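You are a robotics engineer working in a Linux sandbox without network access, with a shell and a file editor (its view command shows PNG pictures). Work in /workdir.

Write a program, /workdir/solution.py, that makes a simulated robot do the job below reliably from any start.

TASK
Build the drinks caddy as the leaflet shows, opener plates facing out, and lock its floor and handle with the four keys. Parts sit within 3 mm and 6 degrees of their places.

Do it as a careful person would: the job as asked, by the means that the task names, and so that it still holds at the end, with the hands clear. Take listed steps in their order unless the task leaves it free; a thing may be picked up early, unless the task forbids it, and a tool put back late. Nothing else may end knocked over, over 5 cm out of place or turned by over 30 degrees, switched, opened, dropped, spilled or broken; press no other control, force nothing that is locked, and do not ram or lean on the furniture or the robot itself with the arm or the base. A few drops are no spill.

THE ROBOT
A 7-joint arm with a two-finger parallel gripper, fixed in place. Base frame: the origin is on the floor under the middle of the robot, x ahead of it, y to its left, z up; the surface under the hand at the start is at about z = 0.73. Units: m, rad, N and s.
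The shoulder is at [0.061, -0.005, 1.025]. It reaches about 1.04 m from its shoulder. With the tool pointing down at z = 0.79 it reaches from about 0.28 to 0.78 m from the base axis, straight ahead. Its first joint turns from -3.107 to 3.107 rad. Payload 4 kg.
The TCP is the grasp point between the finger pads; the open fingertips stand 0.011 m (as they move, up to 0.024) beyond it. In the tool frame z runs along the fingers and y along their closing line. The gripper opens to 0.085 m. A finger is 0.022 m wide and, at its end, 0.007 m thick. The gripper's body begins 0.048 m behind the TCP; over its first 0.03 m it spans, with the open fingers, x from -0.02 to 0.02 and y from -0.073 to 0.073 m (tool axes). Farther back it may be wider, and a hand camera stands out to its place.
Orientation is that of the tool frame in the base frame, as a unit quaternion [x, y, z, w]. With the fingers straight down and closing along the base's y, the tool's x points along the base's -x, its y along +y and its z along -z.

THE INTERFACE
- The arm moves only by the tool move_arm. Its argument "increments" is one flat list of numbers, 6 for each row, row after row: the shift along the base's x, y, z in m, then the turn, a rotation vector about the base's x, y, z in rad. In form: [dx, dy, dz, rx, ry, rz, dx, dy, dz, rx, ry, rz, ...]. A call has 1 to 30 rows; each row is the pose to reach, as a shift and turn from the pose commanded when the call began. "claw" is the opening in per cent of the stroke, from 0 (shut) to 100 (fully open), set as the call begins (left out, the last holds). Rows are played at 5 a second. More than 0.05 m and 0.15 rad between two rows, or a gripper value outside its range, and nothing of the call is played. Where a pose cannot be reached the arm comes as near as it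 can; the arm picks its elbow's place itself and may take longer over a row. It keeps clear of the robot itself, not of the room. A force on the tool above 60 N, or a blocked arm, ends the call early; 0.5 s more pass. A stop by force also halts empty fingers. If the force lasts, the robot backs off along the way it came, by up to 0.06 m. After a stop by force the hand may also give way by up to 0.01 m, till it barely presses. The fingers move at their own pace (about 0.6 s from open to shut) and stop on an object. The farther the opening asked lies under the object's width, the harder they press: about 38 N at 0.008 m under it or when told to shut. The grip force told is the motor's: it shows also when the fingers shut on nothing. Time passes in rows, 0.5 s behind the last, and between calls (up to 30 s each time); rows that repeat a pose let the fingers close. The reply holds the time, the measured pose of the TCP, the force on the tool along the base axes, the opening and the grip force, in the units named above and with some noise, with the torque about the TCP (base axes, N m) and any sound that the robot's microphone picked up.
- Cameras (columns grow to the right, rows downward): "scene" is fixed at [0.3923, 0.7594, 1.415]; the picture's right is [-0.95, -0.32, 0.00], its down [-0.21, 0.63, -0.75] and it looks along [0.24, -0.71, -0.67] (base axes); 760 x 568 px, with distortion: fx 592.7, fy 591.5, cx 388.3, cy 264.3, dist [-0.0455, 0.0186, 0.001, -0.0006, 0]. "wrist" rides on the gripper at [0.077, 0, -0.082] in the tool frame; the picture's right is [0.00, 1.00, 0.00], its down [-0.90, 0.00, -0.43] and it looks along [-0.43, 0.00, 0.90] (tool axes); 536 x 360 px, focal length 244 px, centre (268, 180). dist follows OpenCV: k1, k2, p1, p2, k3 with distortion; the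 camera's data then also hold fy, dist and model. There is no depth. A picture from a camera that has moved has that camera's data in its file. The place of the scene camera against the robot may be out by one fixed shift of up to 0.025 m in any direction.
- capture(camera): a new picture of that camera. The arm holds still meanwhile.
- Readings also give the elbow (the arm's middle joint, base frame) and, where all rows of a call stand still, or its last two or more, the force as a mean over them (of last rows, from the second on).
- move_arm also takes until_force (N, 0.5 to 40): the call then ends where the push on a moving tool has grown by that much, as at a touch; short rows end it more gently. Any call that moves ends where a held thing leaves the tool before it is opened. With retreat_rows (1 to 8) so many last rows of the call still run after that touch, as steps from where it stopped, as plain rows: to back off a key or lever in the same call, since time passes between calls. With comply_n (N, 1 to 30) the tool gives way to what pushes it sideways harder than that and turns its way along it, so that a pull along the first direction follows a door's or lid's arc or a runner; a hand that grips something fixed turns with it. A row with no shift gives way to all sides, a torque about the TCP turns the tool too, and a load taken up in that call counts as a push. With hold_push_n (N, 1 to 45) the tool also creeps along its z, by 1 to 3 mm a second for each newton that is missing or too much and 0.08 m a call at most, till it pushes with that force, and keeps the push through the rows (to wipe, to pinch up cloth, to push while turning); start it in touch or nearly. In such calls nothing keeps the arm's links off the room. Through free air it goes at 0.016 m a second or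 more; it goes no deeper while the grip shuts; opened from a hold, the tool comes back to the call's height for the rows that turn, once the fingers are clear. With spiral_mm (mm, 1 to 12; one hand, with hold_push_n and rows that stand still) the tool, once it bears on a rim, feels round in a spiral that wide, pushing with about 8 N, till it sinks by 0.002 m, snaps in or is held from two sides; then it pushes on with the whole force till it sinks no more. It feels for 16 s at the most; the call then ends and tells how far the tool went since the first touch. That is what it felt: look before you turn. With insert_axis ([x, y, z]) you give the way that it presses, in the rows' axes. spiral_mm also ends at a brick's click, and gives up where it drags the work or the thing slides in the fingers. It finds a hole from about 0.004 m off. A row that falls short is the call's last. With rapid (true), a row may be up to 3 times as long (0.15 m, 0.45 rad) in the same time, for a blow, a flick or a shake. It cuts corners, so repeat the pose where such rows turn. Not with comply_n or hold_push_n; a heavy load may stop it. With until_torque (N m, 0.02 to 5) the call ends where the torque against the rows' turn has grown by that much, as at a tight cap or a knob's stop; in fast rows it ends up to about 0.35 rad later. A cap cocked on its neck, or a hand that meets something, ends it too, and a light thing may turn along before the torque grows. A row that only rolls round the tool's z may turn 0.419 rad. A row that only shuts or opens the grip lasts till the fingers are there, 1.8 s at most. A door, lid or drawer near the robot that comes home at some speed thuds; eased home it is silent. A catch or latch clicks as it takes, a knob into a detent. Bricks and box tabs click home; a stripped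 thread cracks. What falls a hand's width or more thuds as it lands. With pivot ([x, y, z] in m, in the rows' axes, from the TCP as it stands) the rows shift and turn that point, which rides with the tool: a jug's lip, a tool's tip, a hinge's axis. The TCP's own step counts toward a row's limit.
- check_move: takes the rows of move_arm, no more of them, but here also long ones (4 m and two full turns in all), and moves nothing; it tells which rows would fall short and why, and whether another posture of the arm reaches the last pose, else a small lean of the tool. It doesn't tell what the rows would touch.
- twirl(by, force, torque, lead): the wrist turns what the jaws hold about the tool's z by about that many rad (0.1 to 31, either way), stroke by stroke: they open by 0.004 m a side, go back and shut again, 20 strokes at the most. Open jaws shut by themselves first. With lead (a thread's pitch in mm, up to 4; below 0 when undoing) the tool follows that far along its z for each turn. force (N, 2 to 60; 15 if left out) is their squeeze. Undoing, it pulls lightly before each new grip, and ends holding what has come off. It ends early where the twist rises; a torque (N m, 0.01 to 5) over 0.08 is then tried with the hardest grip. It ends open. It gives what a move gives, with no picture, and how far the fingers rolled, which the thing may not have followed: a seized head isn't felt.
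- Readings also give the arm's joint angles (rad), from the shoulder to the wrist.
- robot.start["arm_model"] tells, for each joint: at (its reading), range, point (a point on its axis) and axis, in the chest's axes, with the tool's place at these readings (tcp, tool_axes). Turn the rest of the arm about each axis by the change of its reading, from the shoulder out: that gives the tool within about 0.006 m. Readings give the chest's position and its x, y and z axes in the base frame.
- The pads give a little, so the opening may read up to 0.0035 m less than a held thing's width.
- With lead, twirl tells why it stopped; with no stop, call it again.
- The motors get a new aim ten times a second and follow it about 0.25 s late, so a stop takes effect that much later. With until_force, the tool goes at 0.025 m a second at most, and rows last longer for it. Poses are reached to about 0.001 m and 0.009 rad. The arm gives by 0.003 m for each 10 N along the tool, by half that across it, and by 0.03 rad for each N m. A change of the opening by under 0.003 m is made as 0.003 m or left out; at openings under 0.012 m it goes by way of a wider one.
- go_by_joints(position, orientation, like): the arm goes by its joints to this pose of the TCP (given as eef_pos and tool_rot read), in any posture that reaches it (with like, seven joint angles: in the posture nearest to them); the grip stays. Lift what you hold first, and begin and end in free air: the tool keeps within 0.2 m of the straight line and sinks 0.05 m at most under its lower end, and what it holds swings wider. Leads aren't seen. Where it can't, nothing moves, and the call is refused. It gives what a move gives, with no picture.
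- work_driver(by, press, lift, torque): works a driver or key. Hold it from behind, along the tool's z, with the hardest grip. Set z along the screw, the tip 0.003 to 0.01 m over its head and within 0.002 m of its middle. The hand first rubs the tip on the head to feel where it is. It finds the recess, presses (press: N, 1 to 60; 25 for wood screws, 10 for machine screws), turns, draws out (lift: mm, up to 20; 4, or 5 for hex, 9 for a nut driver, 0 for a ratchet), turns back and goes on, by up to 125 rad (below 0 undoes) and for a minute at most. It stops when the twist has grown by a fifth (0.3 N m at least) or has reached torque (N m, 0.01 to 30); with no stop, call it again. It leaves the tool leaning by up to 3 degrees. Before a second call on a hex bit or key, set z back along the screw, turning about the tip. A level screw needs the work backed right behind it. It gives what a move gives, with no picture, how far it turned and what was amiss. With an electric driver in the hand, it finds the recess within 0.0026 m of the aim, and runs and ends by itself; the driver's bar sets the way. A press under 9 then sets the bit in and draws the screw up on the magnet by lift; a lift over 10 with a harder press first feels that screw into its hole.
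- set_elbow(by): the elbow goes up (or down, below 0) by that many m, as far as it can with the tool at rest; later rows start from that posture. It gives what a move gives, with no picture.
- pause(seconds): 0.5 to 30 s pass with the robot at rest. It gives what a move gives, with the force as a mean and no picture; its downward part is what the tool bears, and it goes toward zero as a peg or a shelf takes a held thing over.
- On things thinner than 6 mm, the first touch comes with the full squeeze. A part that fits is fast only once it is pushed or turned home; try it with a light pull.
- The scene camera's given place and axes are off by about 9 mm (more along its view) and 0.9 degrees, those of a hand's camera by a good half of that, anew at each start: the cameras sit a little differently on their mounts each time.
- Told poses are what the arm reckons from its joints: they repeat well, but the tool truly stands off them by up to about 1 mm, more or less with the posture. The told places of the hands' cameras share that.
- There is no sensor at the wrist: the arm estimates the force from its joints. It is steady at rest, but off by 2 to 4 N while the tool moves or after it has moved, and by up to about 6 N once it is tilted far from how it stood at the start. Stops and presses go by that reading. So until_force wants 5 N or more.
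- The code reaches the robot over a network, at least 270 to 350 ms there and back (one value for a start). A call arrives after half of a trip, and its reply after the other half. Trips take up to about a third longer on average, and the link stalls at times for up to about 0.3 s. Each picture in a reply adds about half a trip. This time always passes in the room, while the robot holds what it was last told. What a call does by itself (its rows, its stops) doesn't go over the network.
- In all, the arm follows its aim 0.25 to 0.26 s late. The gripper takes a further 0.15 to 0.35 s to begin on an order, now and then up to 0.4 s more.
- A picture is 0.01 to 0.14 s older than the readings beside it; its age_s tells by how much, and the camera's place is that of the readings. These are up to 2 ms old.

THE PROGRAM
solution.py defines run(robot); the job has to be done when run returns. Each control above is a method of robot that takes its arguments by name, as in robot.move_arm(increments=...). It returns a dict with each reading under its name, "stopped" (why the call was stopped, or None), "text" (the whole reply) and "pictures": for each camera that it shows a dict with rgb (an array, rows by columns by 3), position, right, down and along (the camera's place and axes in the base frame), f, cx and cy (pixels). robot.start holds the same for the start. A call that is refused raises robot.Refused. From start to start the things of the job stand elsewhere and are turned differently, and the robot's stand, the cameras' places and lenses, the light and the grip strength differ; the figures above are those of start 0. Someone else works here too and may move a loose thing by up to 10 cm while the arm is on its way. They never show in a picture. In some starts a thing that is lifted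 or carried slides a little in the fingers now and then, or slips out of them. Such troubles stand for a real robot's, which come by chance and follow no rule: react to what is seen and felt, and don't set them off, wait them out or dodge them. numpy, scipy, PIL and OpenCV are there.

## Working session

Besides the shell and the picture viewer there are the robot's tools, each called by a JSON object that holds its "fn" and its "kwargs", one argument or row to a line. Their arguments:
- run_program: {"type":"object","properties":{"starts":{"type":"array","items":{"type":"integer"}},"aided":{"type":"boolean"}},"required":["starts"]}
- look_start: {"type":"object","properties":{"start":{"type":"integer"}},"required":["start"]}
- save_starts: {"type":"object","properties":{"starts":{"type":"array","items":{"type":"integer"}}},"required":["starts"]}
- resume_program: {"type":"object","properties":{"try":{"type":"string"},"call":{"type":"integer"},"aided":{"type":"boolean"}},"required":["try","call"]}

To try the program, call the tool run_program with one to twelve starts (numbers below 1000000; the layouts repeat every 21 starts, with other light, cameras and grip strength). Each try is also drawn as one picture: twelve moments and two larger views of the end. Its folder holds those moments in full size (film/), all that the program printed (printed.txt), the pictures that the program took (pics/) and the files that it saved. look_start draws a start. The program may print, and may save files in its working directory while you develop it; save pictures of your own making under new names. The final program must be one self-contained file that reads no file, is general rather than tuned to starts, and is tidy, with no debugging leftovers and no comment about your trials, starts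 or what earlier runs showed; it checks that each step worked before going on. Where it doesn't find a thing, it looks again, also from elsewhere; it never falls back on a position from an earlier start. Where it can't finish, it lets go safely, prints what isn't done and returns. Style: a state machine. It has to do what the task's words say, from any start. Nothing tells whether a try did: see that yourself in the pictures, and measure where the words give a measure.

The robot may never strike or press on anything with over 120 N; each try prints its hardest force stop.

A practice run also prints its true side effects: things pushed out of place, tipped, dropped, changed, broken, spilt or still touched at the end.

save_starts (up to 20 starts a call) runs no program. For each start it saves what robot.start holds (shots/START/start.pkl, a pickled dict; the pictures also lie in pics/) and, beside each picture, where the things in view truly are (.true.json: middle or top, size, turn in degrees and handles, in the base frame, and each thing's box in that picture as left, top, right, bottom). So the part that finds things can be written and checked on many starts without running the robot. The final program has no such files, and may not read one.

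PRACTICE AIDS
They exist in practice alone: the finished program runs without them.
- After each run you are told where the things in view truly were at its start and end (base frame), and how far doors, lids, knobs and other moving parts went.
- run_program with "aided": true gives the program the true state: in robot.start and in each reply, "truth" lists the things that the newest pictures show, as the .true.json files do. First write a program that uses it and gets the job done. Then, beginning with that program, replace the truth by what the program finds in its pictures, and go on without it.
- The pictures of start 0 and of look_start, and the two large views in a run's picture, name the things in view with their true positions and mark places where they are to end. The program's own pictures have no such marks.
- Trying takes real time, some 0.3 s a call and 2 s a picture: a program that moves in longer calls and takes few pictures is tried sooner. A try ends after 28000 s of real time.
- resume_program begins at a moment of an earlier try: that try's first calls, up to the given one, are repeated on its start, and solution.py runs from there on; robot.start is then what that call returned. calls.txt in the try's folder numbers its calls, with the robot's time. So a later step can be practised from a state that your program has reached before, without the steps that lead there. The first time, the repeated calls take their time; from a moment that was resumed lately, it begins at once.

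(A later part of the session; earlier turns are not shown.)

View /workdir/pics/a.png

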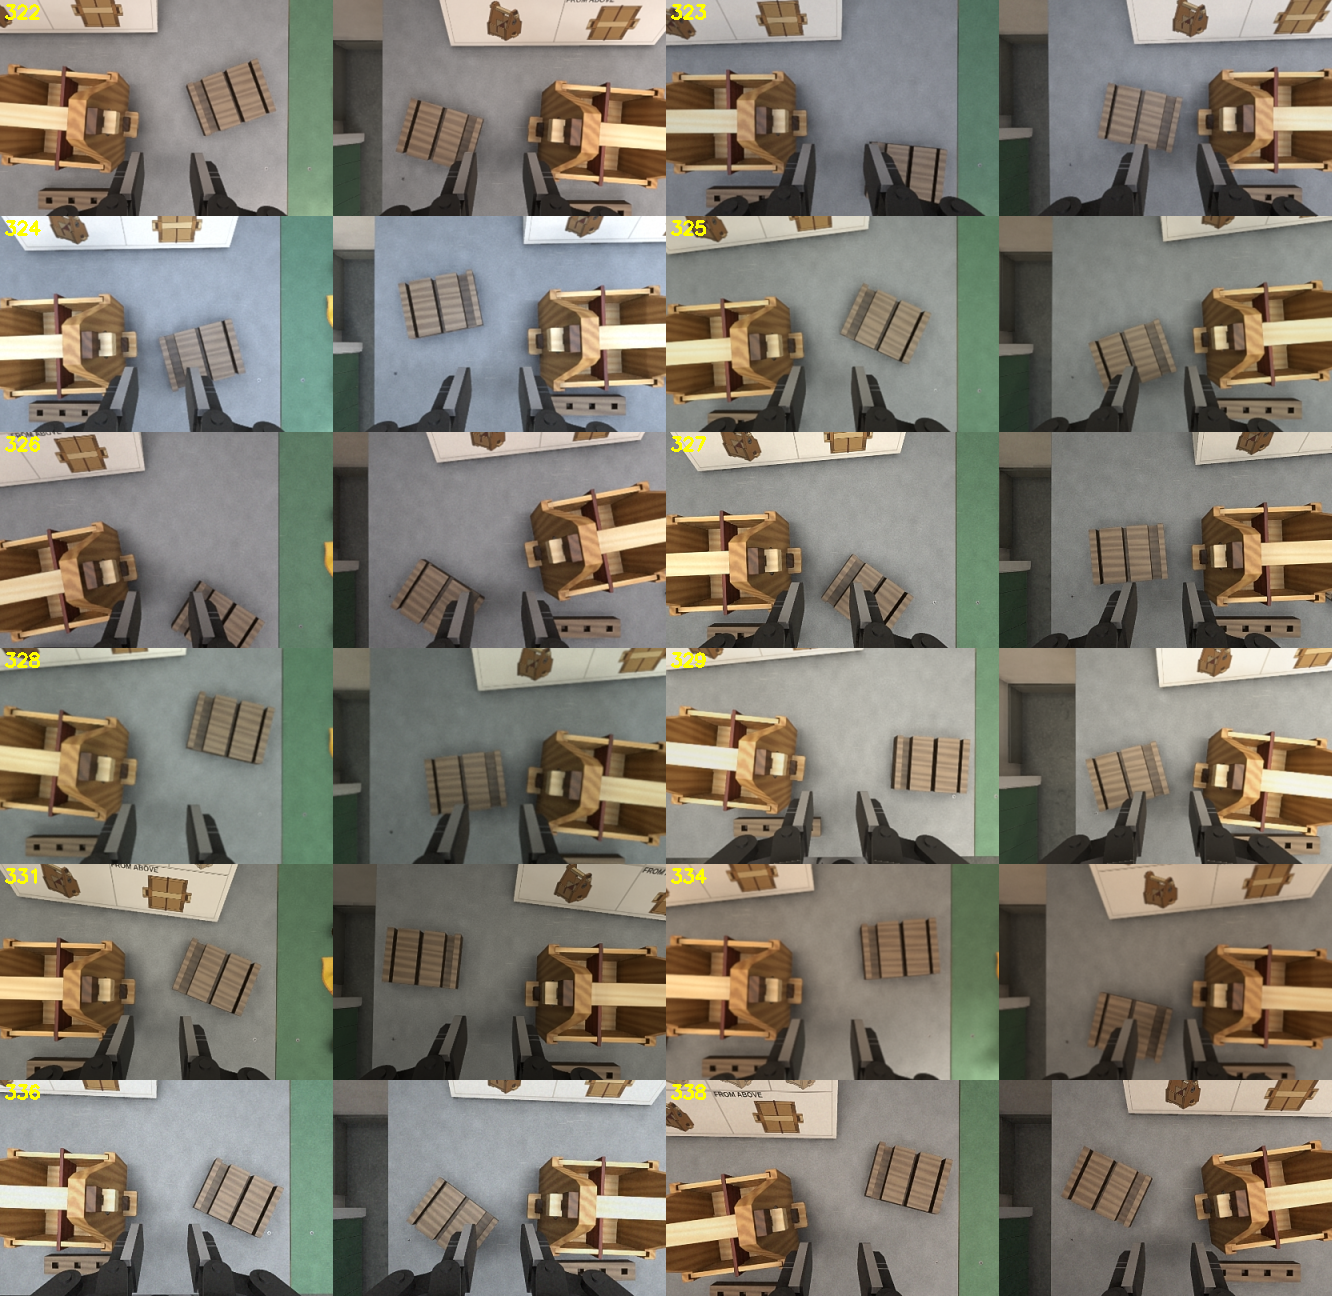

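```bash
cd /workdir && cp -r src src_v35 && cat src/a_geometry.py
```

```text
from contextlib import suppress
from copy import copy
from functools import lru_cache, partial
from itertools import chain, product

import cv2
import numpy as np
from scipy.ndimage import gaussian_filter1d
from scipy.spatial import ConvexHull
from scipy.spatial.transform import Rotation

MM = 0.001
DEG = np.pi / 180
TABLE = 0.73


# ---------------------------------------------------------------- poses

def turn(vector):
    return Rotation.from_rotvec(vector).as_matrix()


def pose(position=(0, 0, 0), rotation=None):
    out = np.eye(4)
    out[:3, 3] = position
    if rotation is not None:
        out[:3, :3] = rotation
    return out


def shift(x=0.0, y=0.0, z=0.0):
    """A translation given in millimetres."""
    return pose((x * MM, y * MM, z * MM))


def spin(x=0.0, y=0.0, z=0.0):
    """A rotation vector given in degrees."""
    return pose(rotation=turn(np.array([x, y, z]) * DEG))


def on_table(x, y, yaw):
    return pose((x, y, TABLE), turn([0, 0, yaw]))


def inv(a):
    return pose(-a[:3, :3].T @ a[:3, 3], a[:3, :3].T)


def apply(a, points):
    return np.asarray(points) @ a[:3, :3].T + a[:3, 3]


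def from_step(step):
    return pose(step[:3], turn(step[3:6]))


def to_step(a):
    return np.r_[a[:3, 3], Rotation.from_matrix(a[:3, :3]).as_rotvec()]


def step_between(a, b):
    """Shift and turn, in base axes, that lead from pose a to pose b."""
    return np.r_[b[:3, 3] - a[:3, 3], Rotation.from_matrix(b[:3, :3] @ a[:3, :3].T).as_rotvec()]


def stepped(a, step):
    return pose(a[:3, 3] + step[:3], turn(step[3:]) @ a[:3, :3])


def apart(a, b):
    """Distance in millimetres and angle in degrees between two poses."""
    step = step_between(a, b)
    return np.linalg.norm(step[:3]) / MM, np.linalg.norm(step[3:]) / DEG


def heading(a):
    return np.arctan2(a[1, 0], a[0, 0])


def levelled(a, height=TABLE):
    """The upright pose at a given height that is nearest to a."""
    return pose((a[0, 3], a[1, 3], height), turn([0, 0, heading(a)]))


def wrap(angle):
    return (angle + np.pi) % (2 * np.pi) - np.pi


def between(a, b, length, angle):
    """Evenly spaced poses after a, up to and including b."""
    step = step_between(a, b)
    count = int(np.ceil(max(np.linalg.norm(step[:3]) / length, np.linalg.norm(step[3:]) / angle, 1)))
    return [stepped(a, step * (k + 1) / count) for k in range(count)]


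# ---------------------------------------------------------------- shapes

def rectangle(u0, u1, v0, v1):
    return [(u0, v0), (u1, v0), (u1, v1), (u0, v1)]


def mirrored(half):
    """A whole outline from its right half, which is listed from bottom to top."""
    return list(half) + [(-u, v) for u, v in half[::-1]]


class Shape:
    """Convex solids for hiding and collisions, and the edges that a camera can see.

    Outlines are in millimetres, counter-clockwise in the two axes that follow `axis`."""

    def __init__(self):
        self.solids, self.edges = [], []

    @staticmethod
    def _lift(axis, flat, height):
        return np.roll(np.r_[height, flat], axis)

    def solid(self, axis, outline, low, high, spacing=7.0):
        ring = cv2.convexHull(np.array(outline, np.float32))[:, 0].astype(float)
        up = self._lift(axis, (0, 0), 1.0)
        planes, points = [np.r_[up, high * MM], np.r_[-up, -low * MM]], []
        for a, b in zip(ring, np.roll(ring, -1, 0)):
            normal = np.array([b[1] - a[1], a[0] - b[0]]) / np.linalg.norm(b - a)
            planes.append(np.r_[self._lift(axis, normal, 0), normal @ a * MM])
            for p, q in (((a, low), (b, low)), ((a, high), (b, high)), ((a, low), (a, high))):
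                p, q = self._lift(axis, *p), self._lift(axis, *q)
                points.append(np.linspace(p, q, int(np.linalg.norm(q - p) / spacing) + 2) * MM)
        self.solids.append((np.array(planes), np.vstack(points)))
        return self

    def edge(self, a, b, face, other):
        self.edges.append((np.array(a) * MM, np.array(b) * MM, face, other))
        return self

    def rim(self, axis, outline, low, high, faces=(-1, 1), corners=True):
        """The edges of an extruded outline; a clockwise outline is a hole."""
        ring = np.array(outline, float)
        up = self._lift(axis, (0, 0), 1.0)
        runs = np.roll(ring, -1, 0) - ring
        normals = [self._lift(axis, np.array([r[1], -r[0]]) / np.linalg.norm(r), 0) for r in runs]
        for k, a in enumerate(ring):
            for face in faces:
                level = high if face > 0 else low
                self.edge(self._lift(axis, a, level), self._lift(axis, a + runs[k], level), face * up, normals[k])
            bend = np.cross(normals[k - 1], normals[k]) @ up
            if corners and bend > 0.25:
                self.edge(self._lift(axis, a, low), self._lift(axis, a, high), normals[k - 1], normals[k])
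        return self

    def hole(self, axis, outline, low, high):
        return self.rim(axis, outline[::-1], low, high, corners=False)

    def block(self, axis, outline, low, high):
        return self.solid(axis, outline, low, high).rim(axis, outline, low, high)


def floor_shape():
    """Origin on the table under the middle; x runs along the tenons."""
    shape = Shape().solid(2, rectangle(-68, 68, -80, 80), 12, 24).solid(2, rectangle(-112, 112, -25, 25), 12, 24)
    shape.solid(2, rectangle(-62, 62, -76, 76), 0, 12)
    shape.rim(2, mirrored([(68, -80), (68, -25), (112, -25), (112, 25), (68, 25), (68, 80)]), 12, 24)
    for x in (-92.5, 92.5):
        shape.hole(2, rectangle(x - 6.1, x + 6.1, -6.1, 6.1), 12, 24)
    return shape


def end_shape():
    """Origin in the middle of the foot; the opener plate faces +x, the grooves -x."""
    peak = [(64, 100), (28, 201), (20, 212)]
    shape = Shape().solid(0, rectangle(-80, 80, 0, 100), -9, 9).solid(0, mirrored(peak), -9, 9)
    shape.solid(0, rectangle(-17, 17, 116, 150), 9, 11.5)
    shape.rim(0, mirrored([(80, 0), (80, 100)] + peak), -9, 9)
    shape.hole(0, rectangle(-13.7, 13.7, 172.3, 191.7), -9, 9)
    return shape


def groove_shape():
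    """The top of an end's shoulder, with the mouth of a groove that opens toward -x."""
    outline = [(-9, -8), (9, -8), (9, 8), (-9, 8), (-9, 4.4), (-0.5, 4.4), (-0.5, -4.4), (-9, -4.4)]
    return Shape().solid(2, rectangle(-9, 9, -8, 8), -1, 0).rim(2, outline, -1, 0, (1,), False)


def board_shape(thickness, half):
    """A standing board: x across its faces, y along it, origin in the middle of its foot."""
    length, height = np.max(half, 0)
    shape = Shape().solid(0, rectangle(-length, length, 0, height), -thickness / 2, thickness / 2)
    return shape.rim(0, mirrored(half), -thickness / 2, thickness / 2)


def handle_shape():
    shape = Shape().block(2, rectangle(-112, 112, -13, 13), 0, 18)
    for x in (-92.5, 92.5):
        shape.hole(2, rectangle(x - 6.1, x + 6.1, -6.1, 6.1), 0, 18)
    return shape


def key_shape():
    """Origin at the tip of the shank; the head is long in y."""
    shape = Shape().solid(0, rectangle(-14, 14, 22, 42), -5.5, 5.5, 4).solid(0, rectangle(-5.5, 5.5, 0, 22), -5.5, 5.5, 4)
    shape.rim(0, rectangle(-14, 14, 22, 42), -5.5, 5.5)
    for x in (-1, 1):
        for y in (-1, 1):
            shape.edge((5.5 * x, 5.5 * y, 2), (5.5 * x, 5.5 * y, 22), np.array([x, 0, 0]), np.array([0, y, 0]))
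    return shape


def key_block_shape():
    shape = Shape().block(2, rectangle(-88, 88, -18, 18), 0, 24)
    for x in (-66, -22, 22, 66):
        shape.hole(2, rectangle(x - 6.3, x + 6.3, -6.3, 6.3), 0, 24)
    return shape


def leaflet_shape():
    """Origin in the middle of the lower edge; the sheet leans back toward +x."""
    shape = Shape().solid(1, [(0, 0), (265, 186), (0, 193)], -210, 210, 12)
    face, back = np.array([-0.819, 0, 0.574]), np.array([0.819, 0, -0.574])
    corners = [(0, -210, 0), (0, 210, 0), (186, 210, 265), (186, -210, 265)]
    for a, b in zip(corners, corners[1:] + corners[:1]):
        shape.edge(a, b, face, back)
    return shape


SHAPES = {
    "floor": floor_shape(),
    "end": end_shape(),
    "groove": groove_shape(),
    "side": board_shape(8, [(75, 0), (75, 72), (3.5, 72), (3.5, 48)]),
    "cross divider": board_shape(6, [(67.5, 0), (67.5, 24), (76.5, 24), (76.5, 0), (84, 0), (84, 48), (3.5, 48), (3.5, 24)]),
    "short divider": board_shape(6, [(3.5, 24), (3.5, 0), (67, 0), (67, 48)]),
    "handle": handle_shape(),
    "key": key_shape(),
    "rack": Shape().block(2, rectangle(-73.5, 73.5, -55, 55), 0, 26),
    "key block": key_block_shape(),
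    "leaflet": leaflet_shape(),
}
RACK_SLOTS = {"end": shift(-52, 0, 8), "side": shift(4, 0, 8), "divider": shift(56, 0, 8)}


def resting(kind, *turns):
    """The poses in which a part rests on the table, over the origin: upright, then after each of some turns."""
    points = np.vstack([points for _, points in SHAPES[kind].solids])
    poses = [np.eye(4)]
    for turned in turns:
        low, high = apply(turned, points).min(0), apply(turned, points).max(0)
        poses.append(pose(-np.r_[(low + high)[:2] / 2, low[2]]) @ turned)
    return poses


BOARDS = ("side", "cross divider", "short divider")
RESTS = {kind: resting(kind) for kind in SHAPES}
RESTS.update({kind: resting(kind, spin(x=90), spin(y=90), spin(x=180)) for kind in BOARDS + ("key",)})
RESTS.update({"handle": resting("handle", spin(y=90), spin(x=90)), "end": resting("end", spin(y=90), spin(y=-90))})
# For each rest, the one that is a quarter turn nearer to upright.
NEXT_REST = {"key": (0, 0, 0, 2), "handle": (0, 0, 1), "end": (0, 0, 0), **{kind: (0, 0, 1, 1) for kind in BOARDS}}
HALF_TURN = spin(z=180)


def flips(kind):
    """The turns that leave a part the same."""
    return [np.eye(4)] + [HALF_TURN] * (kind not in ("end", "floor"))


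def nearest_rest(thing):
    """The number of the rest that a thing is nearest to, and that rest's pose."""
    rests = [(k, rest @ flip) for k, rest in enumerate(RESTS[thing.kind]) for flip in flips(thing.kind)]
    return max(rests, key=lambda rest: rest[1][2, :3] @ thing.place[2, :3])


def lean(thing, rest):
    """The angle in degrees by which a thing is tipped out of one of its rests."""
    return min(np.arccos(np.clip((RESTS[thing.kind][rest] @ flip)[2, :3] @ thing.place[2, :3], -1, 1)) for flip in flips(thing.kind)) / DEG


def is_fallen(thing):
    return lean(thing, 0) > 5


def settled(thing, level):
    """The pose in which a thing comes to rest on some level."""
    rest = nearest_rest(thing)[1]
    return levelled(thing.place @ inv(rest), level) @ rest


class Thing:
    def __init__(self, kind, place, shape=None):
        self.kind, self.place, self.shape = kind, place, shape or SHAPES[kind]
        self.parkings = 0


class Solids:
    """The convex solids of several things, gathered in one frame."""

    def __init__(self, things):
        self.planes, self.points = [], []
        for thing in things:
            for planes, points in thing.shape.solids:
                normals = planes[:, :3] @ thing.place[:3, :3].T
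                self.planes.append(np.c_[normals, planes[:, 3] + normals @ thing.place[:3, 3]])
                self.points.append(apply(thing.place, points))
        self.cloud = np.vstack(self.points + [np.zeros((0, 3))])
        self.low = np.array([p.min(0) for p in self.points]).reshape(-1, 3)
        self.high = np.array([p.max(0) for p in self.points]).reshape(-1, 3)

    def hide(self, points, eye, grow):
        """Which points lie behind a solid, seen from the eye."""
        if not self.planes or not len(points):
            return np.zeros(len(points), bool)
        planes = np.vstack(self.planes)
        first = np.cumsum([0] + [len(p) for p in self.planes[:-1]])
        height = points @ planes[:, :3].T - planes[:, 3] - grow
        slope = (eye - points) @ planes[:, :3].T
        slope[np.abs(slope) < 1e-9] = 1e-9
        cross = -height / slope
        enter = np.maximum.reduceat(np.where(slope < 0, cross, 0), first, 1)
        leave = np.minimum.reduceat(np.where(slope > 0, cross, 1), first, 1)
        return (np.maximum(enter, 0) < np.minimum(leave, 1)).any(1)

    def gap(self, other, place, reach=0.02):
        """The least distance, up to `reach`, to another set of solids that stands at `place`."""
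        best = reach
        if not self.planes:
            return best
        middle = apply(place, (other.low + other.high) / 2)
        half = (other.high - other.low) / 2 @ np.abs(place[:3, :3]).T
        spread = np.maximum(self.low[:, None] - (middle + half), (middle - half) - self.high[:, None]).max(2)
        back = inv(place)
        for i, k in zip(*np.nonzero(spread < reach)):
            if spread[i, k] < best:
                for planes, points in ((self.planes[i], apply(place, other.points[k])),
                                       (other.planes[k], apply(back, self.points[i]))):
                    best = min(best, (points @ planes[:, :3].T - planes[:, 3]).max(1).min())
        return best


# ---------------------------------------------------------------- the hand

FULL_OPENING = 85.2
OCTAGON = np.array([(np.cos(a), np.sin(a)) for a in (np.arange(8) + 0.5) * np.pi / 4]) * 1.08
CAMERA_MOUNT = pose((0.0769, 0, -0.0803), turn([0, -25.5 * DEG, 0]) @ turn([0, 0, np.pi / 2]))


def finger_swing(opening):
    """How far the finger links are swung in, and how far the tips stand beyond the TCP (mm)."""
    out = 37 - (FULL_OPENING - opening) / 2
    return np.arcsin(37 / 57.5) - np.arcsin(out / 57.5), np.sqrt(57.5 ** 2 - out ** 2) - 33


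def finger_shape(opening):
    swing, tip = finger_swing(opening)
    half = opening / 2
    knuckle = (30.6 + 31.5 * np.cos(swing) + 4.1 * np.sin(swing), -83.5 + 31.5 * np.sin(swing) - 4.1 * np.cos(swing))
    shape = Shape()
    for side in (-1, 1):
        def sided(outline):
            return np.array(outline) * (side, 1)

        def links(pivots):
            return sided(np.vstack([np.array(p) + 6.3 * OCTAGON for p in pivots]))

        shape.solid(0, sided(rectangle(half, half + 7, tip - 38, tip)), -11, 11, 4)
        shape.solid(0, sided(rectangle(half + 6, half + 14, tip - 38, tip - 8)), -11, 11, 5)
        shape.solid(0, links([(half + 7.5, tip - 42), (half + 25.5, tip - 46), knuckle, (30.6, -83.5)]), -14, 14)
        shape.solid(0, links([(half + 7.5, tip - 44.5), (13.2, -77.5)]), -19.5, 19.5)
    shape.solid(0, [(-22, -63), (22, -63), (40, -82), (40, -100), (-40, -100), (-40, -82)], -20, 20)
    for side in (-1, 1):
        inner, ahead, back = np.array([0, -side, 0]), np.array([0, 0, 1]), np.array([-1, 0, 0])
        shape.edge((-10, side * half, tip), (10, side * half, tip), inner, ahead)
        shape.edge((-11, side * half, tip - 2), (-11, side * half, tip - 30), inner, back)
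        shape.edge((11, side * (half + 0.5), tip), (11, side * (half + 6), tip), -back, ahead)
    return shape


def hand_shape(opening):
    shape = finger_shape(opening)
    shape.solid(2, 39 * OCTAGON, -190, -96, 10).solid(2, 48 * OCTAGON, -350, -190, 20)
    shape.solid(2, rectangle(-55, -33, -18, 18), -124, -83)
    shape.solid(1, [(-90, 63), (-80, 90), (-108, 102), (-135, 40), (-124, 38)], -16, 16)
    shape.solid(2, rectangle(35, 80, -49, 49), -168, -135, 10)
    return shape


def grasp(point, toward, tilt, roll=0.0, opening=28.0):
    """The tool's pose over an upright part, with the middle of the fingertips at `point` (mm).

    The camera stands toward the bearing `toward`; `tilt` swings the fingertips to the camera's
    side and `roll` swings them along the closing line (all in degrees)."""
    return (shift(*point) @ spin(z=toward) @ spin(y=-tilt) @ spin(x=180 + roll)
            @ shift(z=-finger_swing(opening)[1]))
```

```bash
cd /workdir && cat src/b_vision.py src/c_arm.py
```

```text
# ---------------------------------------------------------------- pictures and edge fitting

class Lens:
    """Corrections to the hand camera's told pose and focal length."""

    def __init__(self):
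        self.mount, self.zoom = np.eye(4), 1.0


class View:
    """One picture of the hand camera; the fingers and any `held` things (in the tool's frame) hide a part of it."""

    def __init__(self, picture, opening, lens, held=()):
        self.rgb = picture["rgb"].astype(np.float32)
        axes = np.c_[picture["right"], picture["down"], picture["along"]]
        self.told = pose(picture["position"], Rotation.from_matrix(axes).as_matrix())
        self.tool = self.told @ inv(CAMERA_MOUNT)
        self.focal, self.centre = picture["f"], np.array([picture["cx"], picture["cy"]])
        self.hand = Thing("hand", self.tool, finger_shape(opening))
        self.blinds = Solids([self.hand] + [Thing(t.kind, self.tool @ t.place) for t in held])
        self.lens = lens

    @property
    def camera(self):
        return self.told @ self.lens.mount

    def project(self, points):
        local = apply(inv(self.camera), points)
        return local[:, :2] / np.maximum(local[:, 2:], 1e-3) * self.focal * self.lens.zoom + self.centre

    def inside(self, pixels, border=3):
        size = np.array(self.rgb.shape[1::-1])
        return ((pixels > border) & (pixels < size - 1 - border)).all(1)

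    def sees(self, points, others=None):
        eye = self.camera[:3, 3]
        seen = self.inside(self.project(points))
        seen[seen] = ~self.blinds.hide(points[seen], eye, 1.2 * MM)
        if others is not None:
            seen[seen] = ~others.hide(points[seen], eye, -0.4 * MM)
        return seen

    def read(self, pixels, image=None):
        """The picture's values at a two-dimensional array of pixel positions."""
        pixels = pixels.astype(np.float32)
        return cv2.remap(self.rgb if image is None else image, pixels[..., 0], pixels[..., 1],
                         cv2.INTER_LINEAR, borderMode=cv2.BORDER_REPLICATE)


class Samples:
    """Points on the visible edges of some things, with the picture's contrast across each."""

    STEP, GAMMA = 0.5, 2.4

    def __init__(self, view, things, others, reach, spacing=3.0):
        self.view, self.reach = view, reach
        play = (0.3 if len(things) > 1 else 0.1) * MM
        eye = view.camera[:3, 3]
        points, runs, labels = [np.zeros((0, 3))], [np.zeros((0, 3))], [np.zeros(0, int)]
        for thing in things:
            local_eye = apply(inv(thing.place), eye)
            for a, b, face, other in thing.shape.edges:
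                if max(face @ (local_eye - a), other @ (local_eye - a)) <= 0:
                    continue
                ends = apply(thing.place, [a, b])
                length = min(np.linalg.norm(np.subtract(*view.project(ends))), 400)
                if length > 4:
                    along = np.linspace(1.8 / length, 1 - 1.8 / length, max(int(length / spacing), 1))
                    points.append(ends[0] + along[:, None] * (ends[1] - ends[0]))
                    runs.append(np.tile((b - a) @ thing.place[:3, :3].T / np.linalg.norm(b - a), (len(along), 1)))
                    labels.append(np.full(len(along), len(labels)))
        points, runs, labels = np.vstack(points), np.vstack(runs), np.concatenate(labels)
        if things[0].kind == "hand":
            seen = view.inside(view.project(points))
        else:
            seen = view.sees(points, Solids(things))
            seen[seen] = ~others.hide(points[seen], eye, 0.2 * MM)
        self.points, labels = points[seen], labels[seen]
        self.count = len(self.points)
        if not self.count:
            return
        self.pixels = view.project(self.points)
        tangent = view.project(self.points + runs[seen] * MM) - self.pixels
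        tangent /= np.linalg.norm(tangent, axis=1, keepdims=True)
        self.normal = tangent[:, ::-1] * (1, -1)
        self.weight = 1 / np.maximum(np.bincount(labels)[labels] / 6, 1) / self._crowding(tangent, labels)
        self.play = play * view.focal / np.linalg.norm(self.points - eye, axis=1)
        self._scan(tangent)

    def _crowding(self, tangent, labels):
        """Parallel edges that lie close together in the picture disturb each other."""
        offset = self.pixels[None] - self.pixels[:, None]
        across = np.abs((offset * self.normal[:, None]).sum(2))
        along = np.abs((offset * tangent[:, None]).sum(2))
        near = (across < 2.8) & (along < 3) & (labels[None] != labels[:, None]) & (np.abs(tangent @ tangent.T) > 0.9)
        return np.where(near.any(1), 6.0, 1.0)

    def _scan(self, tangent):
        self.offsets = np.arange(-self.reach - 3, self.reach + 3.01, self.STEP)
        line = self.pixels[:, None] + self.offsets[None, :, None] * self.normal[:, None]
        colour = sum(self.view.read(line + k * tangent[:, None]) for k in (-1.2, 0, 1.2)) / 3
        level = gaussian_filter1d(colour.mean(2), 2 / self.STEP, axis=1, mode="nearest")
        self.contrast = self._steepness(colour) / (level + 40)
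        sharp = self._steepness(255 * (colour / 255) ** self.GAMMA)
        left, middle, right = sharp[:, :-2], sharp[:, 1:-1], sharp[:, 2:]
        peak = (middle > left) & (middle >= right) & (self.contrast[:, 1:-1] > 0.022)
        self.peak_at = self.offsets[1:-1] + self.STEP * 0.5 * (left - right) / np.minimum(left - 2 * middle + right, -1e-6)
        self.peak_size = np.where(peak, np.minimum(self.contrast[:, 1:-1] / 0.09, 1.0), 0)

    def _steepness(self, colour):
        slope = gaussian_filter1d(colour, 0.7 / self.STEP, axis=1, order=1, mode="nearest") / self.STEP
        return np.linalg.norm(2 * slope - slope.mean(2, keepdims=True), axis=2) / np.sqrt(3)

    def camera_motion(self):
        """Pixels of movement across the edges for a movement of the points in the camera's frame."""
        local = apply(inv(self.view.camera), self.points)
        scale = self.view.focal / local[:, 2:]
        return local, np.c_[self.normal, -(self.normal * local[:, :2]).sum(1) / local[:, 2]] * scale

    def motion(self, frame):
        """The same for a step (shift and turn) of the things in the axes of `frame`."""
        gradient = self.camera_motion()[1] @ self.view.camera[:3, :3].T @ frame[:3, :3]
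        return np.c_[gradient, np.cross(apply(inv(frame), self.points), gradient)]

    def lens_motion(self):
        """The same for a step of the camera on its mount and a change of its focal length."""
        local, gradient = self.camera_motion()
        return np.c_[-gradient, -np.cross(local, gradient), ((self.pixels - self.view.centre) * self.normal).sum(1)]

    def match(self, predicted, width):
        """For each sample the edge nearest to its predicted offset, and the trust in it."""
        trust = self.peak_size * np.exp(-0.5 * (self.peak_at - predicted[:, None]) ** 2 / (width ** 2 + self.play[:, None] ** 2))
        best = trust.argmax(1)
        rows = np.arange(self.count)
        return self.peak_at[rows, best], trust[rows, best]

    def votes(self, motion, steps):
        """How well each of many steps lays the samples on edges."""
        support = np.minimum(self.contrast / 0.09, 1.0)
        support = support - 0.5 * gaussian_filter1d(support, 2.5 / self.STEP, axis=1, mode="nearest")
        index = np.rint((motion @ steps.T - self.offsets[0]) / self.STEP).astype(int)
        index = np.clip(index, 0, len(self.offsets) - 1)
        return np.sqrt(self.weight) @ np.take_along_axis(support, index, 1)


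def solve(groups, motions, prior, start, widths):
    """Robust least squares for a step that lays the samples on the picture's edges.

    `prior` holds the step's standard deviations, `start` the part of it already taken."""
    step = np.zeros(len(prior))
    for width in widths:
        normal = np.diag(1 / prior ** 2)
        right = -start / prior ** 2
        for group, motion in zip(groups, motions):
            found, trust = group.match(motion @ step, width)
            weighted = motion.T * (trust * group.weight / (0.25 ** 2 + 4 * group.play ** 2))
            normal = normal + weighted @ motion
            right = right + weighted @ found
        step = np.linalg.solve(normal, right)
    return step


class Fit:
    """Lays a rigid group of things on the edges in some pictures, beginning from the step `seed`.

    `prior` gives how far the group may be off, in the axes of `frame` (mm and degrees);
    `search` maps up to three of these six freedoms to a range that is tried throughout."""

    UNIT = np.array([MM] * 3 + [DEG] * 3)

    def __init__(self, views, things, others, frame, prior, search=None, seed=(0,) * 6):
        self.views, self.things, self.others, self.frame = views, things, others, frame
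        self.score, self.count, self.move = 0.0, 0, np.eye(4)
        self._advance(np.array(seed) * self.UNIT)
        if search:
            self._search(search)
        taken = np.zeros(6)
        for widths in ((1.5, 1.2, 1.0), (0.9, 0.7, 0.6, 0.6)):
            groups = self._sample(3)
            if not groups:
                return
            motions = [g.motion(self.move @ frame) for g in groups]
            step = solve(groups, motions, np.array(prior) * self.UNIT, taken, widths)
            taken += step
            self._advance(step)
        hits = [g.match(m @ step, 0.8)[1] > 0.2 for g, m in zip(groups, motions)]
        weights = np.sqrt(np.concatenate([g.weight for g in groups]))
        self.count = len(weights)
        self.score = weights @ np.concatenate(hits) / (weights.sum() + 1)

    @property
    def offset(self):
        """The whole step in millimetres and degrees."""
        return to_step(inv(self.frame) @ self.move @ self.frame) / self.UNIT

    def moved(self):
        return [Thing(t.kind, from_step(to_step(self.move @ t.place)), t.shape) for t in self.things]

    def adopt(self):
        """Moves things that stand on the table to their new places, at the heights they had."""
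        for thing, moved in zip(self.things, self.moved()):
            step = step_between(thing.place, moved.place) * (1, 1, 0, 0, 0, 1)
            thing.place = from_step(to_step(stepped(thing.place, step)))

    def _advance(self, step):
        self.move = self.move @ self.frame @ from_step(step) @ inv(self.frame)

    def _sample(self, reach, spacing=3.0):
        groups = [Samples(view, self.moved(), self.others, reach, spacing) for view in self.views]
        return [g for g in groups if g.count]

    def _search(self, search):
        groups, frame = self._sample(1, 5.0), self.move @ self.frame
        if not groups:
            return
        speed = np.percentile(np.abs(np.vstack([g.motion(frame) for g in groups])), 90, axis=0) * self.UNIT
        spans = {axis: span * speed[axis] for axis, span in search.items()}
        lines = [np.linspace(-span, span, 2 * int(np.clip(np.ceil(spans[axis]), 1, 12)) + 1) * self.UNIT[axis]
                 for axis, span in search.items()]
        steps = np.zeros((np.prod([len(line) for line in lines]), 6))
        steps[:, list(search)] = np.stack(np.meshgrid(*lines), -1).reshape(-1, len(lines))
        groups = self._sample(int(min(sum(spans.values()), 45)) + 1, 5.0)
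        self._advance(steps[sum(g.votes(g.motion(frame), steps) for g in groups).argmax()])


def fit_on_table(views, things, others, seeds=((0,) * 6,)):
    """The best fit of things that can only have slid and turned on the table."""
    frame, others = levelled(things[0].place), Solids(others)
    prior = [4, 4, 0.1 if things[0].kind == "key" else 0.5, 0.03, 0.03, 3]
    fits = [Fit(views, things, others, frame, prior, search, seed) for seed in seeds for search in (None, {0: 6, 1: 6, 5: 4})]
    return max(fits, key=lambda fit: fit.score - 0.04 * (fit is not fits[0]))


def calibrate(views, floor, others):
    """Corrects the views' lens and the floor's place together; returns the share of edges met."""
    prior = np.r_[np.array([5, 5, 9, 1, 1, 1]) * Fit.UNIT, 0.005, np.array([30, 30, 0.15, 0.05, 0.05, 10]) * Fit.UNIT]
    lens, others = views[0].lens, Solids(others)
    total = np.r_[to_step(lens.mount), lens.zoom - 1, np.zeros(6)]
    for reach, widths in ((12, (6, 5, 4, 3)), (6, (3, 2, 1.5)), (3, (1.2, 0.8)), (3, (0.7, 0.6, 0.6))):
        groups = [g for g in (Samples(view, [floor], others, reach) for view in views) if g.count]
        motions = [np.c_[g.lens_motion(), g.motion(floor.place)] for g in groups]
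        step = solve(groups, motions, prior, total, widths)
        total += step
        floor.place = floor.place @ from_step(step[7:])
        lens.mount, lens.zoom = from_step(total[:6]), 1 + total[6]
    floor.place = levelled(floor.place)
    return np.mean(np.concatenate([g.match(m @ step, 0.8)[1] > 0.2 for g, m in zip(groups, motions)]))


def centre_fingers(views):
    """Shifts the lens sideways so that the fingers are seen where they are."""
    fits = [Fit([view], [view.hand], None, view.tool, [0.01, 3, 0.01, 0.01, 0.01, 0.01], {1: 3}) for view in views]
    views[0].lens.mount = shift(-np.median([fit.offset[1] for fit in fits])) @ views[0].lens.mount


# ---------------------------------------------------------------- reach and free space

SHOULDER = np.array([0.061, 0.0, 1.025])
UPPER_ARM, FOREARM, WRIST, STRETCH = 0.4207, 0.3144, 0.3095, 0.727
DOWN = np.diag([1.0, -1.0, -1.0])


class Trouble(Exception):
    """A step did not go as planned."""


def raised(place, height):
    return shift(z=height) @ place


def wrist_offset(tool):
    return tool[:3, 3] - WRIST * tool[:3, 2] - SHOULDER


def attitude(tool):
    """The tool's lean from straight down, the bearing of the wrist, and the camera's bearing from that."""
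    axis = np.cross([0, 0, -1], tool[:3, 2])
    slant = axis * np.arccos(np.clip(-tool[2, 2], -1, 1)) / max(np.linalg.norm(axis), 1e-9)
    offset = wrist_offset(tool)
    bearing = np.arctan2(offset[1], offset[0])
    return slant, bearing, wrap(heading(turn(-slant) @ tool[:3, :3]) - bearing)


def reach_margin(tool):
    """How far a pose lies inside what the arm reaches with its elbow up, in millimetres or degrees."""
    offset = wrist_offset(tool)
    span = np.linalg.norm(offset)
    margin = min(STRETCH - span, span - 0.26) / MM
    if margin < 0:
        return margin
    along = offset / span
    up = np.array([0, 0, 1]) - along[2] * along
    foot = (UPPER_ARM ** 2 - FOREARM ** 2 + span ** 2) / (2 * span)
    elbow = foot * along + np.sqrt(UPPER_ARM ** 2 - foot ** 2) * up / np.linalg.norm(up)
    bend = np.arccos((offset - elbow) @ tool[:3, 2] / FOREARM) / DEG
    return min(margin, 116 - bend, 155 - abs(attitude(tool)[2]) / DEG)


def drawn_in(tool):
    """The same pose, moved level toward the robot if that is needed to reach it."""
    offset = wrist_offset(tool)
    level = np.linalg.norm(offset[:2])
    excess = max(level - np.sqrt(max((STRETCH - 0.008) ** 2 - offset[2] ** 2, 0.01)), 0)
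    return pose(np.r_[-offset[:2] * excess / level, 0]) @ tool


def glide(a, b, length, angle):
    """Poses on the straight line from a to b; the camera never swings past the robot's side."""
    (slant_a, *twist_a), (slant_b, *twist_b) = attitude(a), attitude(b)
    start = np.r_[a[:3, 3], slant_a, sum(twist_a)]
    change = np.r_[b[:3, 3], slant_b, sum(twist_b)] - start
    count = int(np.ceil(max(np.linalg.norm(change[:3]) / length, np.linalg.norm(change[3:]) / angle, 1)))
    steps = start + change * np.arange(1, count + 1)[:, None] / count
    return [pose(s[:3], turn(s[3:6]) @ turn([0, 0, s[6]]) @ DOWN) for s in steps]


@lru_cache(maxsize=None)
def bare_hand(opening):
    return Solids([Thing("hand", np.eye(4), hand_shape(opening))])


class Space:
    """Things to keep clear of. The table and the `close` ones are placed so surely that the hand may come nearer."""

    FAR, TRUST = 15.0, 4.0

    def __init__(self, things, close=()):
        self.far = Solids([t for t in things if t not in close])
        self.close = Solids(close)

    def gap(self, body, place):
        height = (np.min(body.cloud @ place[2, :3]) + place[2, 3] - TABLE) / MM
        return min(self.far.gap(body, place, self.FAR * MM) / MM,
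                   self.close.gap(body, place, self.FAR * MM) / MM + self.TRUST,
                   np.interp(height, (-100, 0, 1.2, 10, 20), (-100, 0, 10, 12, 20)))

    def sweep(self, body, places, least=-np.inf):
        """The smallest gap (mm) of a body on straight lines through some places."""
        smallest = self.gap(body, places[0])
        for a, b in zip(places, places[1:]):
            for place in between(a, b, 0.012, 0.08):
                if smallest < least:
                    return smallest
                smallest = min(smallest, self.gap(body, place))
        return smallest

    def route(self, bodies, start, end, sag=0):
        """The corners of a clear way from `start` to `end`: up, across and down if that can be.

        The way across leaves room for a held part to slide down by `sag` millimetres."""
        def gap(tool):
            return min(self.gap(body, tool) for body in bodies)

        def clear(a, b, need=12.0):
            return all(reach_margin(p) > -1 and gap(p) >= need for p in glide(a, b, 0.012, 0.08)[::-1])

        leaving, arriving = (min(gap(p) - 0.7, 6.0) for p in (start, end))
        near = np.linalg.norm(start[:2, 3] - end[:2, 3]) < 0.03
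        if near and gap(start) > 0 and clear(start, end, min(leaving, arriving) if apart(start, end)[1] < 20 else 12):
            return [start, end]
        for slack in sorted({sag, 0}, reverse=True):
            for level in max(start[2, 3], end[2, 3]) + np.arange(0, 0.4, 0.02):
                up, over = (drawn_in(raised(p, (level - p[2, 3]) / MM)) for p in (start, end))
                if (clear(end, over, arriving) and clear(start, up, leaving) and gap(up) > 9 and clear(up, over)
                        and (not slack or clear(raised(up, -slack), raised(over, -slack), 3))):
                    return [up, over, end]

        chance = np.random.default_rng(0)
        trees = [[[start]], [[end]]]
        for round_ in range(1500):
            side = round_ % 2
            path = trees[side][chance.integers(len(trees[side]))]
            step = chance.normal((0, 0, 0.04, 0, 0, 0), (0.05, 0.05, 0.04, 0.1, 0.1, 0.2)) * chance.uniform(0.3, 1.5)
            node = stepped(path[-1], step)
            if gap(node) < 12 or not clear(path[-1], node, 12.0 if len(path) > 1 else (leaving, arriving)[side]):
                continue
            trees[side].append(path + [node])
            for other in sorted(trees[1 - side][1:], key=lambda p: len(p) * 40 + apart(p[-1], node)[0])[:2]:
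                if clear(node, other[-1]):
                    corners = path + [node] + other[::-1]
                    return (corners[::-1] if side else corners)[1:]
        raise Trouble("no clear way for the arm")


# ---------------------------------------------------------------- the arm

class Arm:
    """`tool` is the measured pose and `aim` the commanded one, which is reckoned along."""

    def __init__(self, robot):
        self.robot, self.lens = robot, Lens()
        self._note(robot.start)
        self.aim = self.tool

    def _note(self, reply):
        self.tool = pose(reply["eef_pos"], Rotation.from_quat(reply["tool_rot"]).as_matrix())
        self.opening = reply["gripper_width"] / MM
        self.force = np.array(reply["contact_force"])
        self.joints, self.stopped = reply["joint angles"], reply["stopped"]

    def play(self, poses, **options):
        """Goes through the poses; returns False if something stopped the tool."""
        resting = self.force
        for first in range(0, len(poses), 30):
            batch = poses[first:first + 30]
            rows = np.concatenate([step_between(self.aim, p) for p in batch])
            self._note(self.robot.move_arm(increments=rows.tolist(), **options))
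            distance, angle = apart(self.tool, batch[-1])
            guarded = "until_force" in options
            pressing = np.linalg.norm(self.force - resting) > options.get("until_force", 15) or (guarded and distance > 6)
            if self.stopped or (not pressing and (distance > 10 or angle > 3)):
                self.aim = self.tool
                return False
            self.aim = stepped(batch[-1], (0.3 if distance < 2 else 0) * step_between(batch[-1], self.tool))
            if pressing and guarded:
                return False
        return True

    def move(self, target, pace=0.04):
        if not self.play(glide(self.aim, target, pace, 0.13)):
            raise Trouble(f"the arm did not get to its pose ({self.stopped})")

    def shifted(self, vector):
        return pose(vector) @ self.aim

    def settle(self, target, point=(0, 0, 0)):
        """Brings a point of the tool's frame exactly to where it lies at the target pose."""
        distance, angle = apart(self.tool, target)
        if distance > 5 or angle > 0.5:
            self.move(target, 0.02)
        goal = apply(target, point) - self.tool[:3, :3] @ point
        if np.linalg.norm(goal - self.tool[:3, 3]) > 0.4 * MM:
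            self.move(self.shifted(goal - self.aim[:3, 3]))

    def feel(self, direction, marks, paces, force):
        """Goes slowly past marks (mm) along a direction; returns True if the tool met something."""
        distances = [0.0]
        for mark, pace in zip(marks, paces):
            count = int(np.ceil(abs(mark - distances[-1]) / pace))
            distances += list(np.linspace(distances[-1], mark, count + 1)[1:])
        return not self.play([self.shifted(np.multiply(direction, d * MM)) for d in distances[1:]], until_force=force)

    def set_opening(self, opening):
        self._note(self.robot.move_arm(increments=[0.0] * 6, claw=float(np.clip(100 * opening / FULL_OPENING, 0, 100))))

    def is_wound(self):
        """Whether the first joint points so far from the wrist that it may run into its stop."""
        return abs(wrap(self.joints[0] - attitude(self.tool)[1])) > 1.4

    def raise_elbow(self):
        self._note(self.robot.set_elbow(by=0.4))

    def swing_to(self, target):
        """Goes by the joints into the elbow-up posture at a pose."""
        _, bearing, twist = attitude(target)
        self._note(self.robot.go_by_joints(
            position=target[:3, 3].tolist(), orientation=Rotation.from_matrix(target[:3, :3]).as_quat().tolist(),
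            like=[float(bearing), 0.6, 0.0, 1.3, 0.0, 1.1, float(twist)]))
        self.aim = self.tool

    def look(self, held=()):
        view = View(self.robot.capture(camera="wrist")["pictures"]["wrist"], self.opening, self.lens, held)
        self.tool = view.tool
        return view
```

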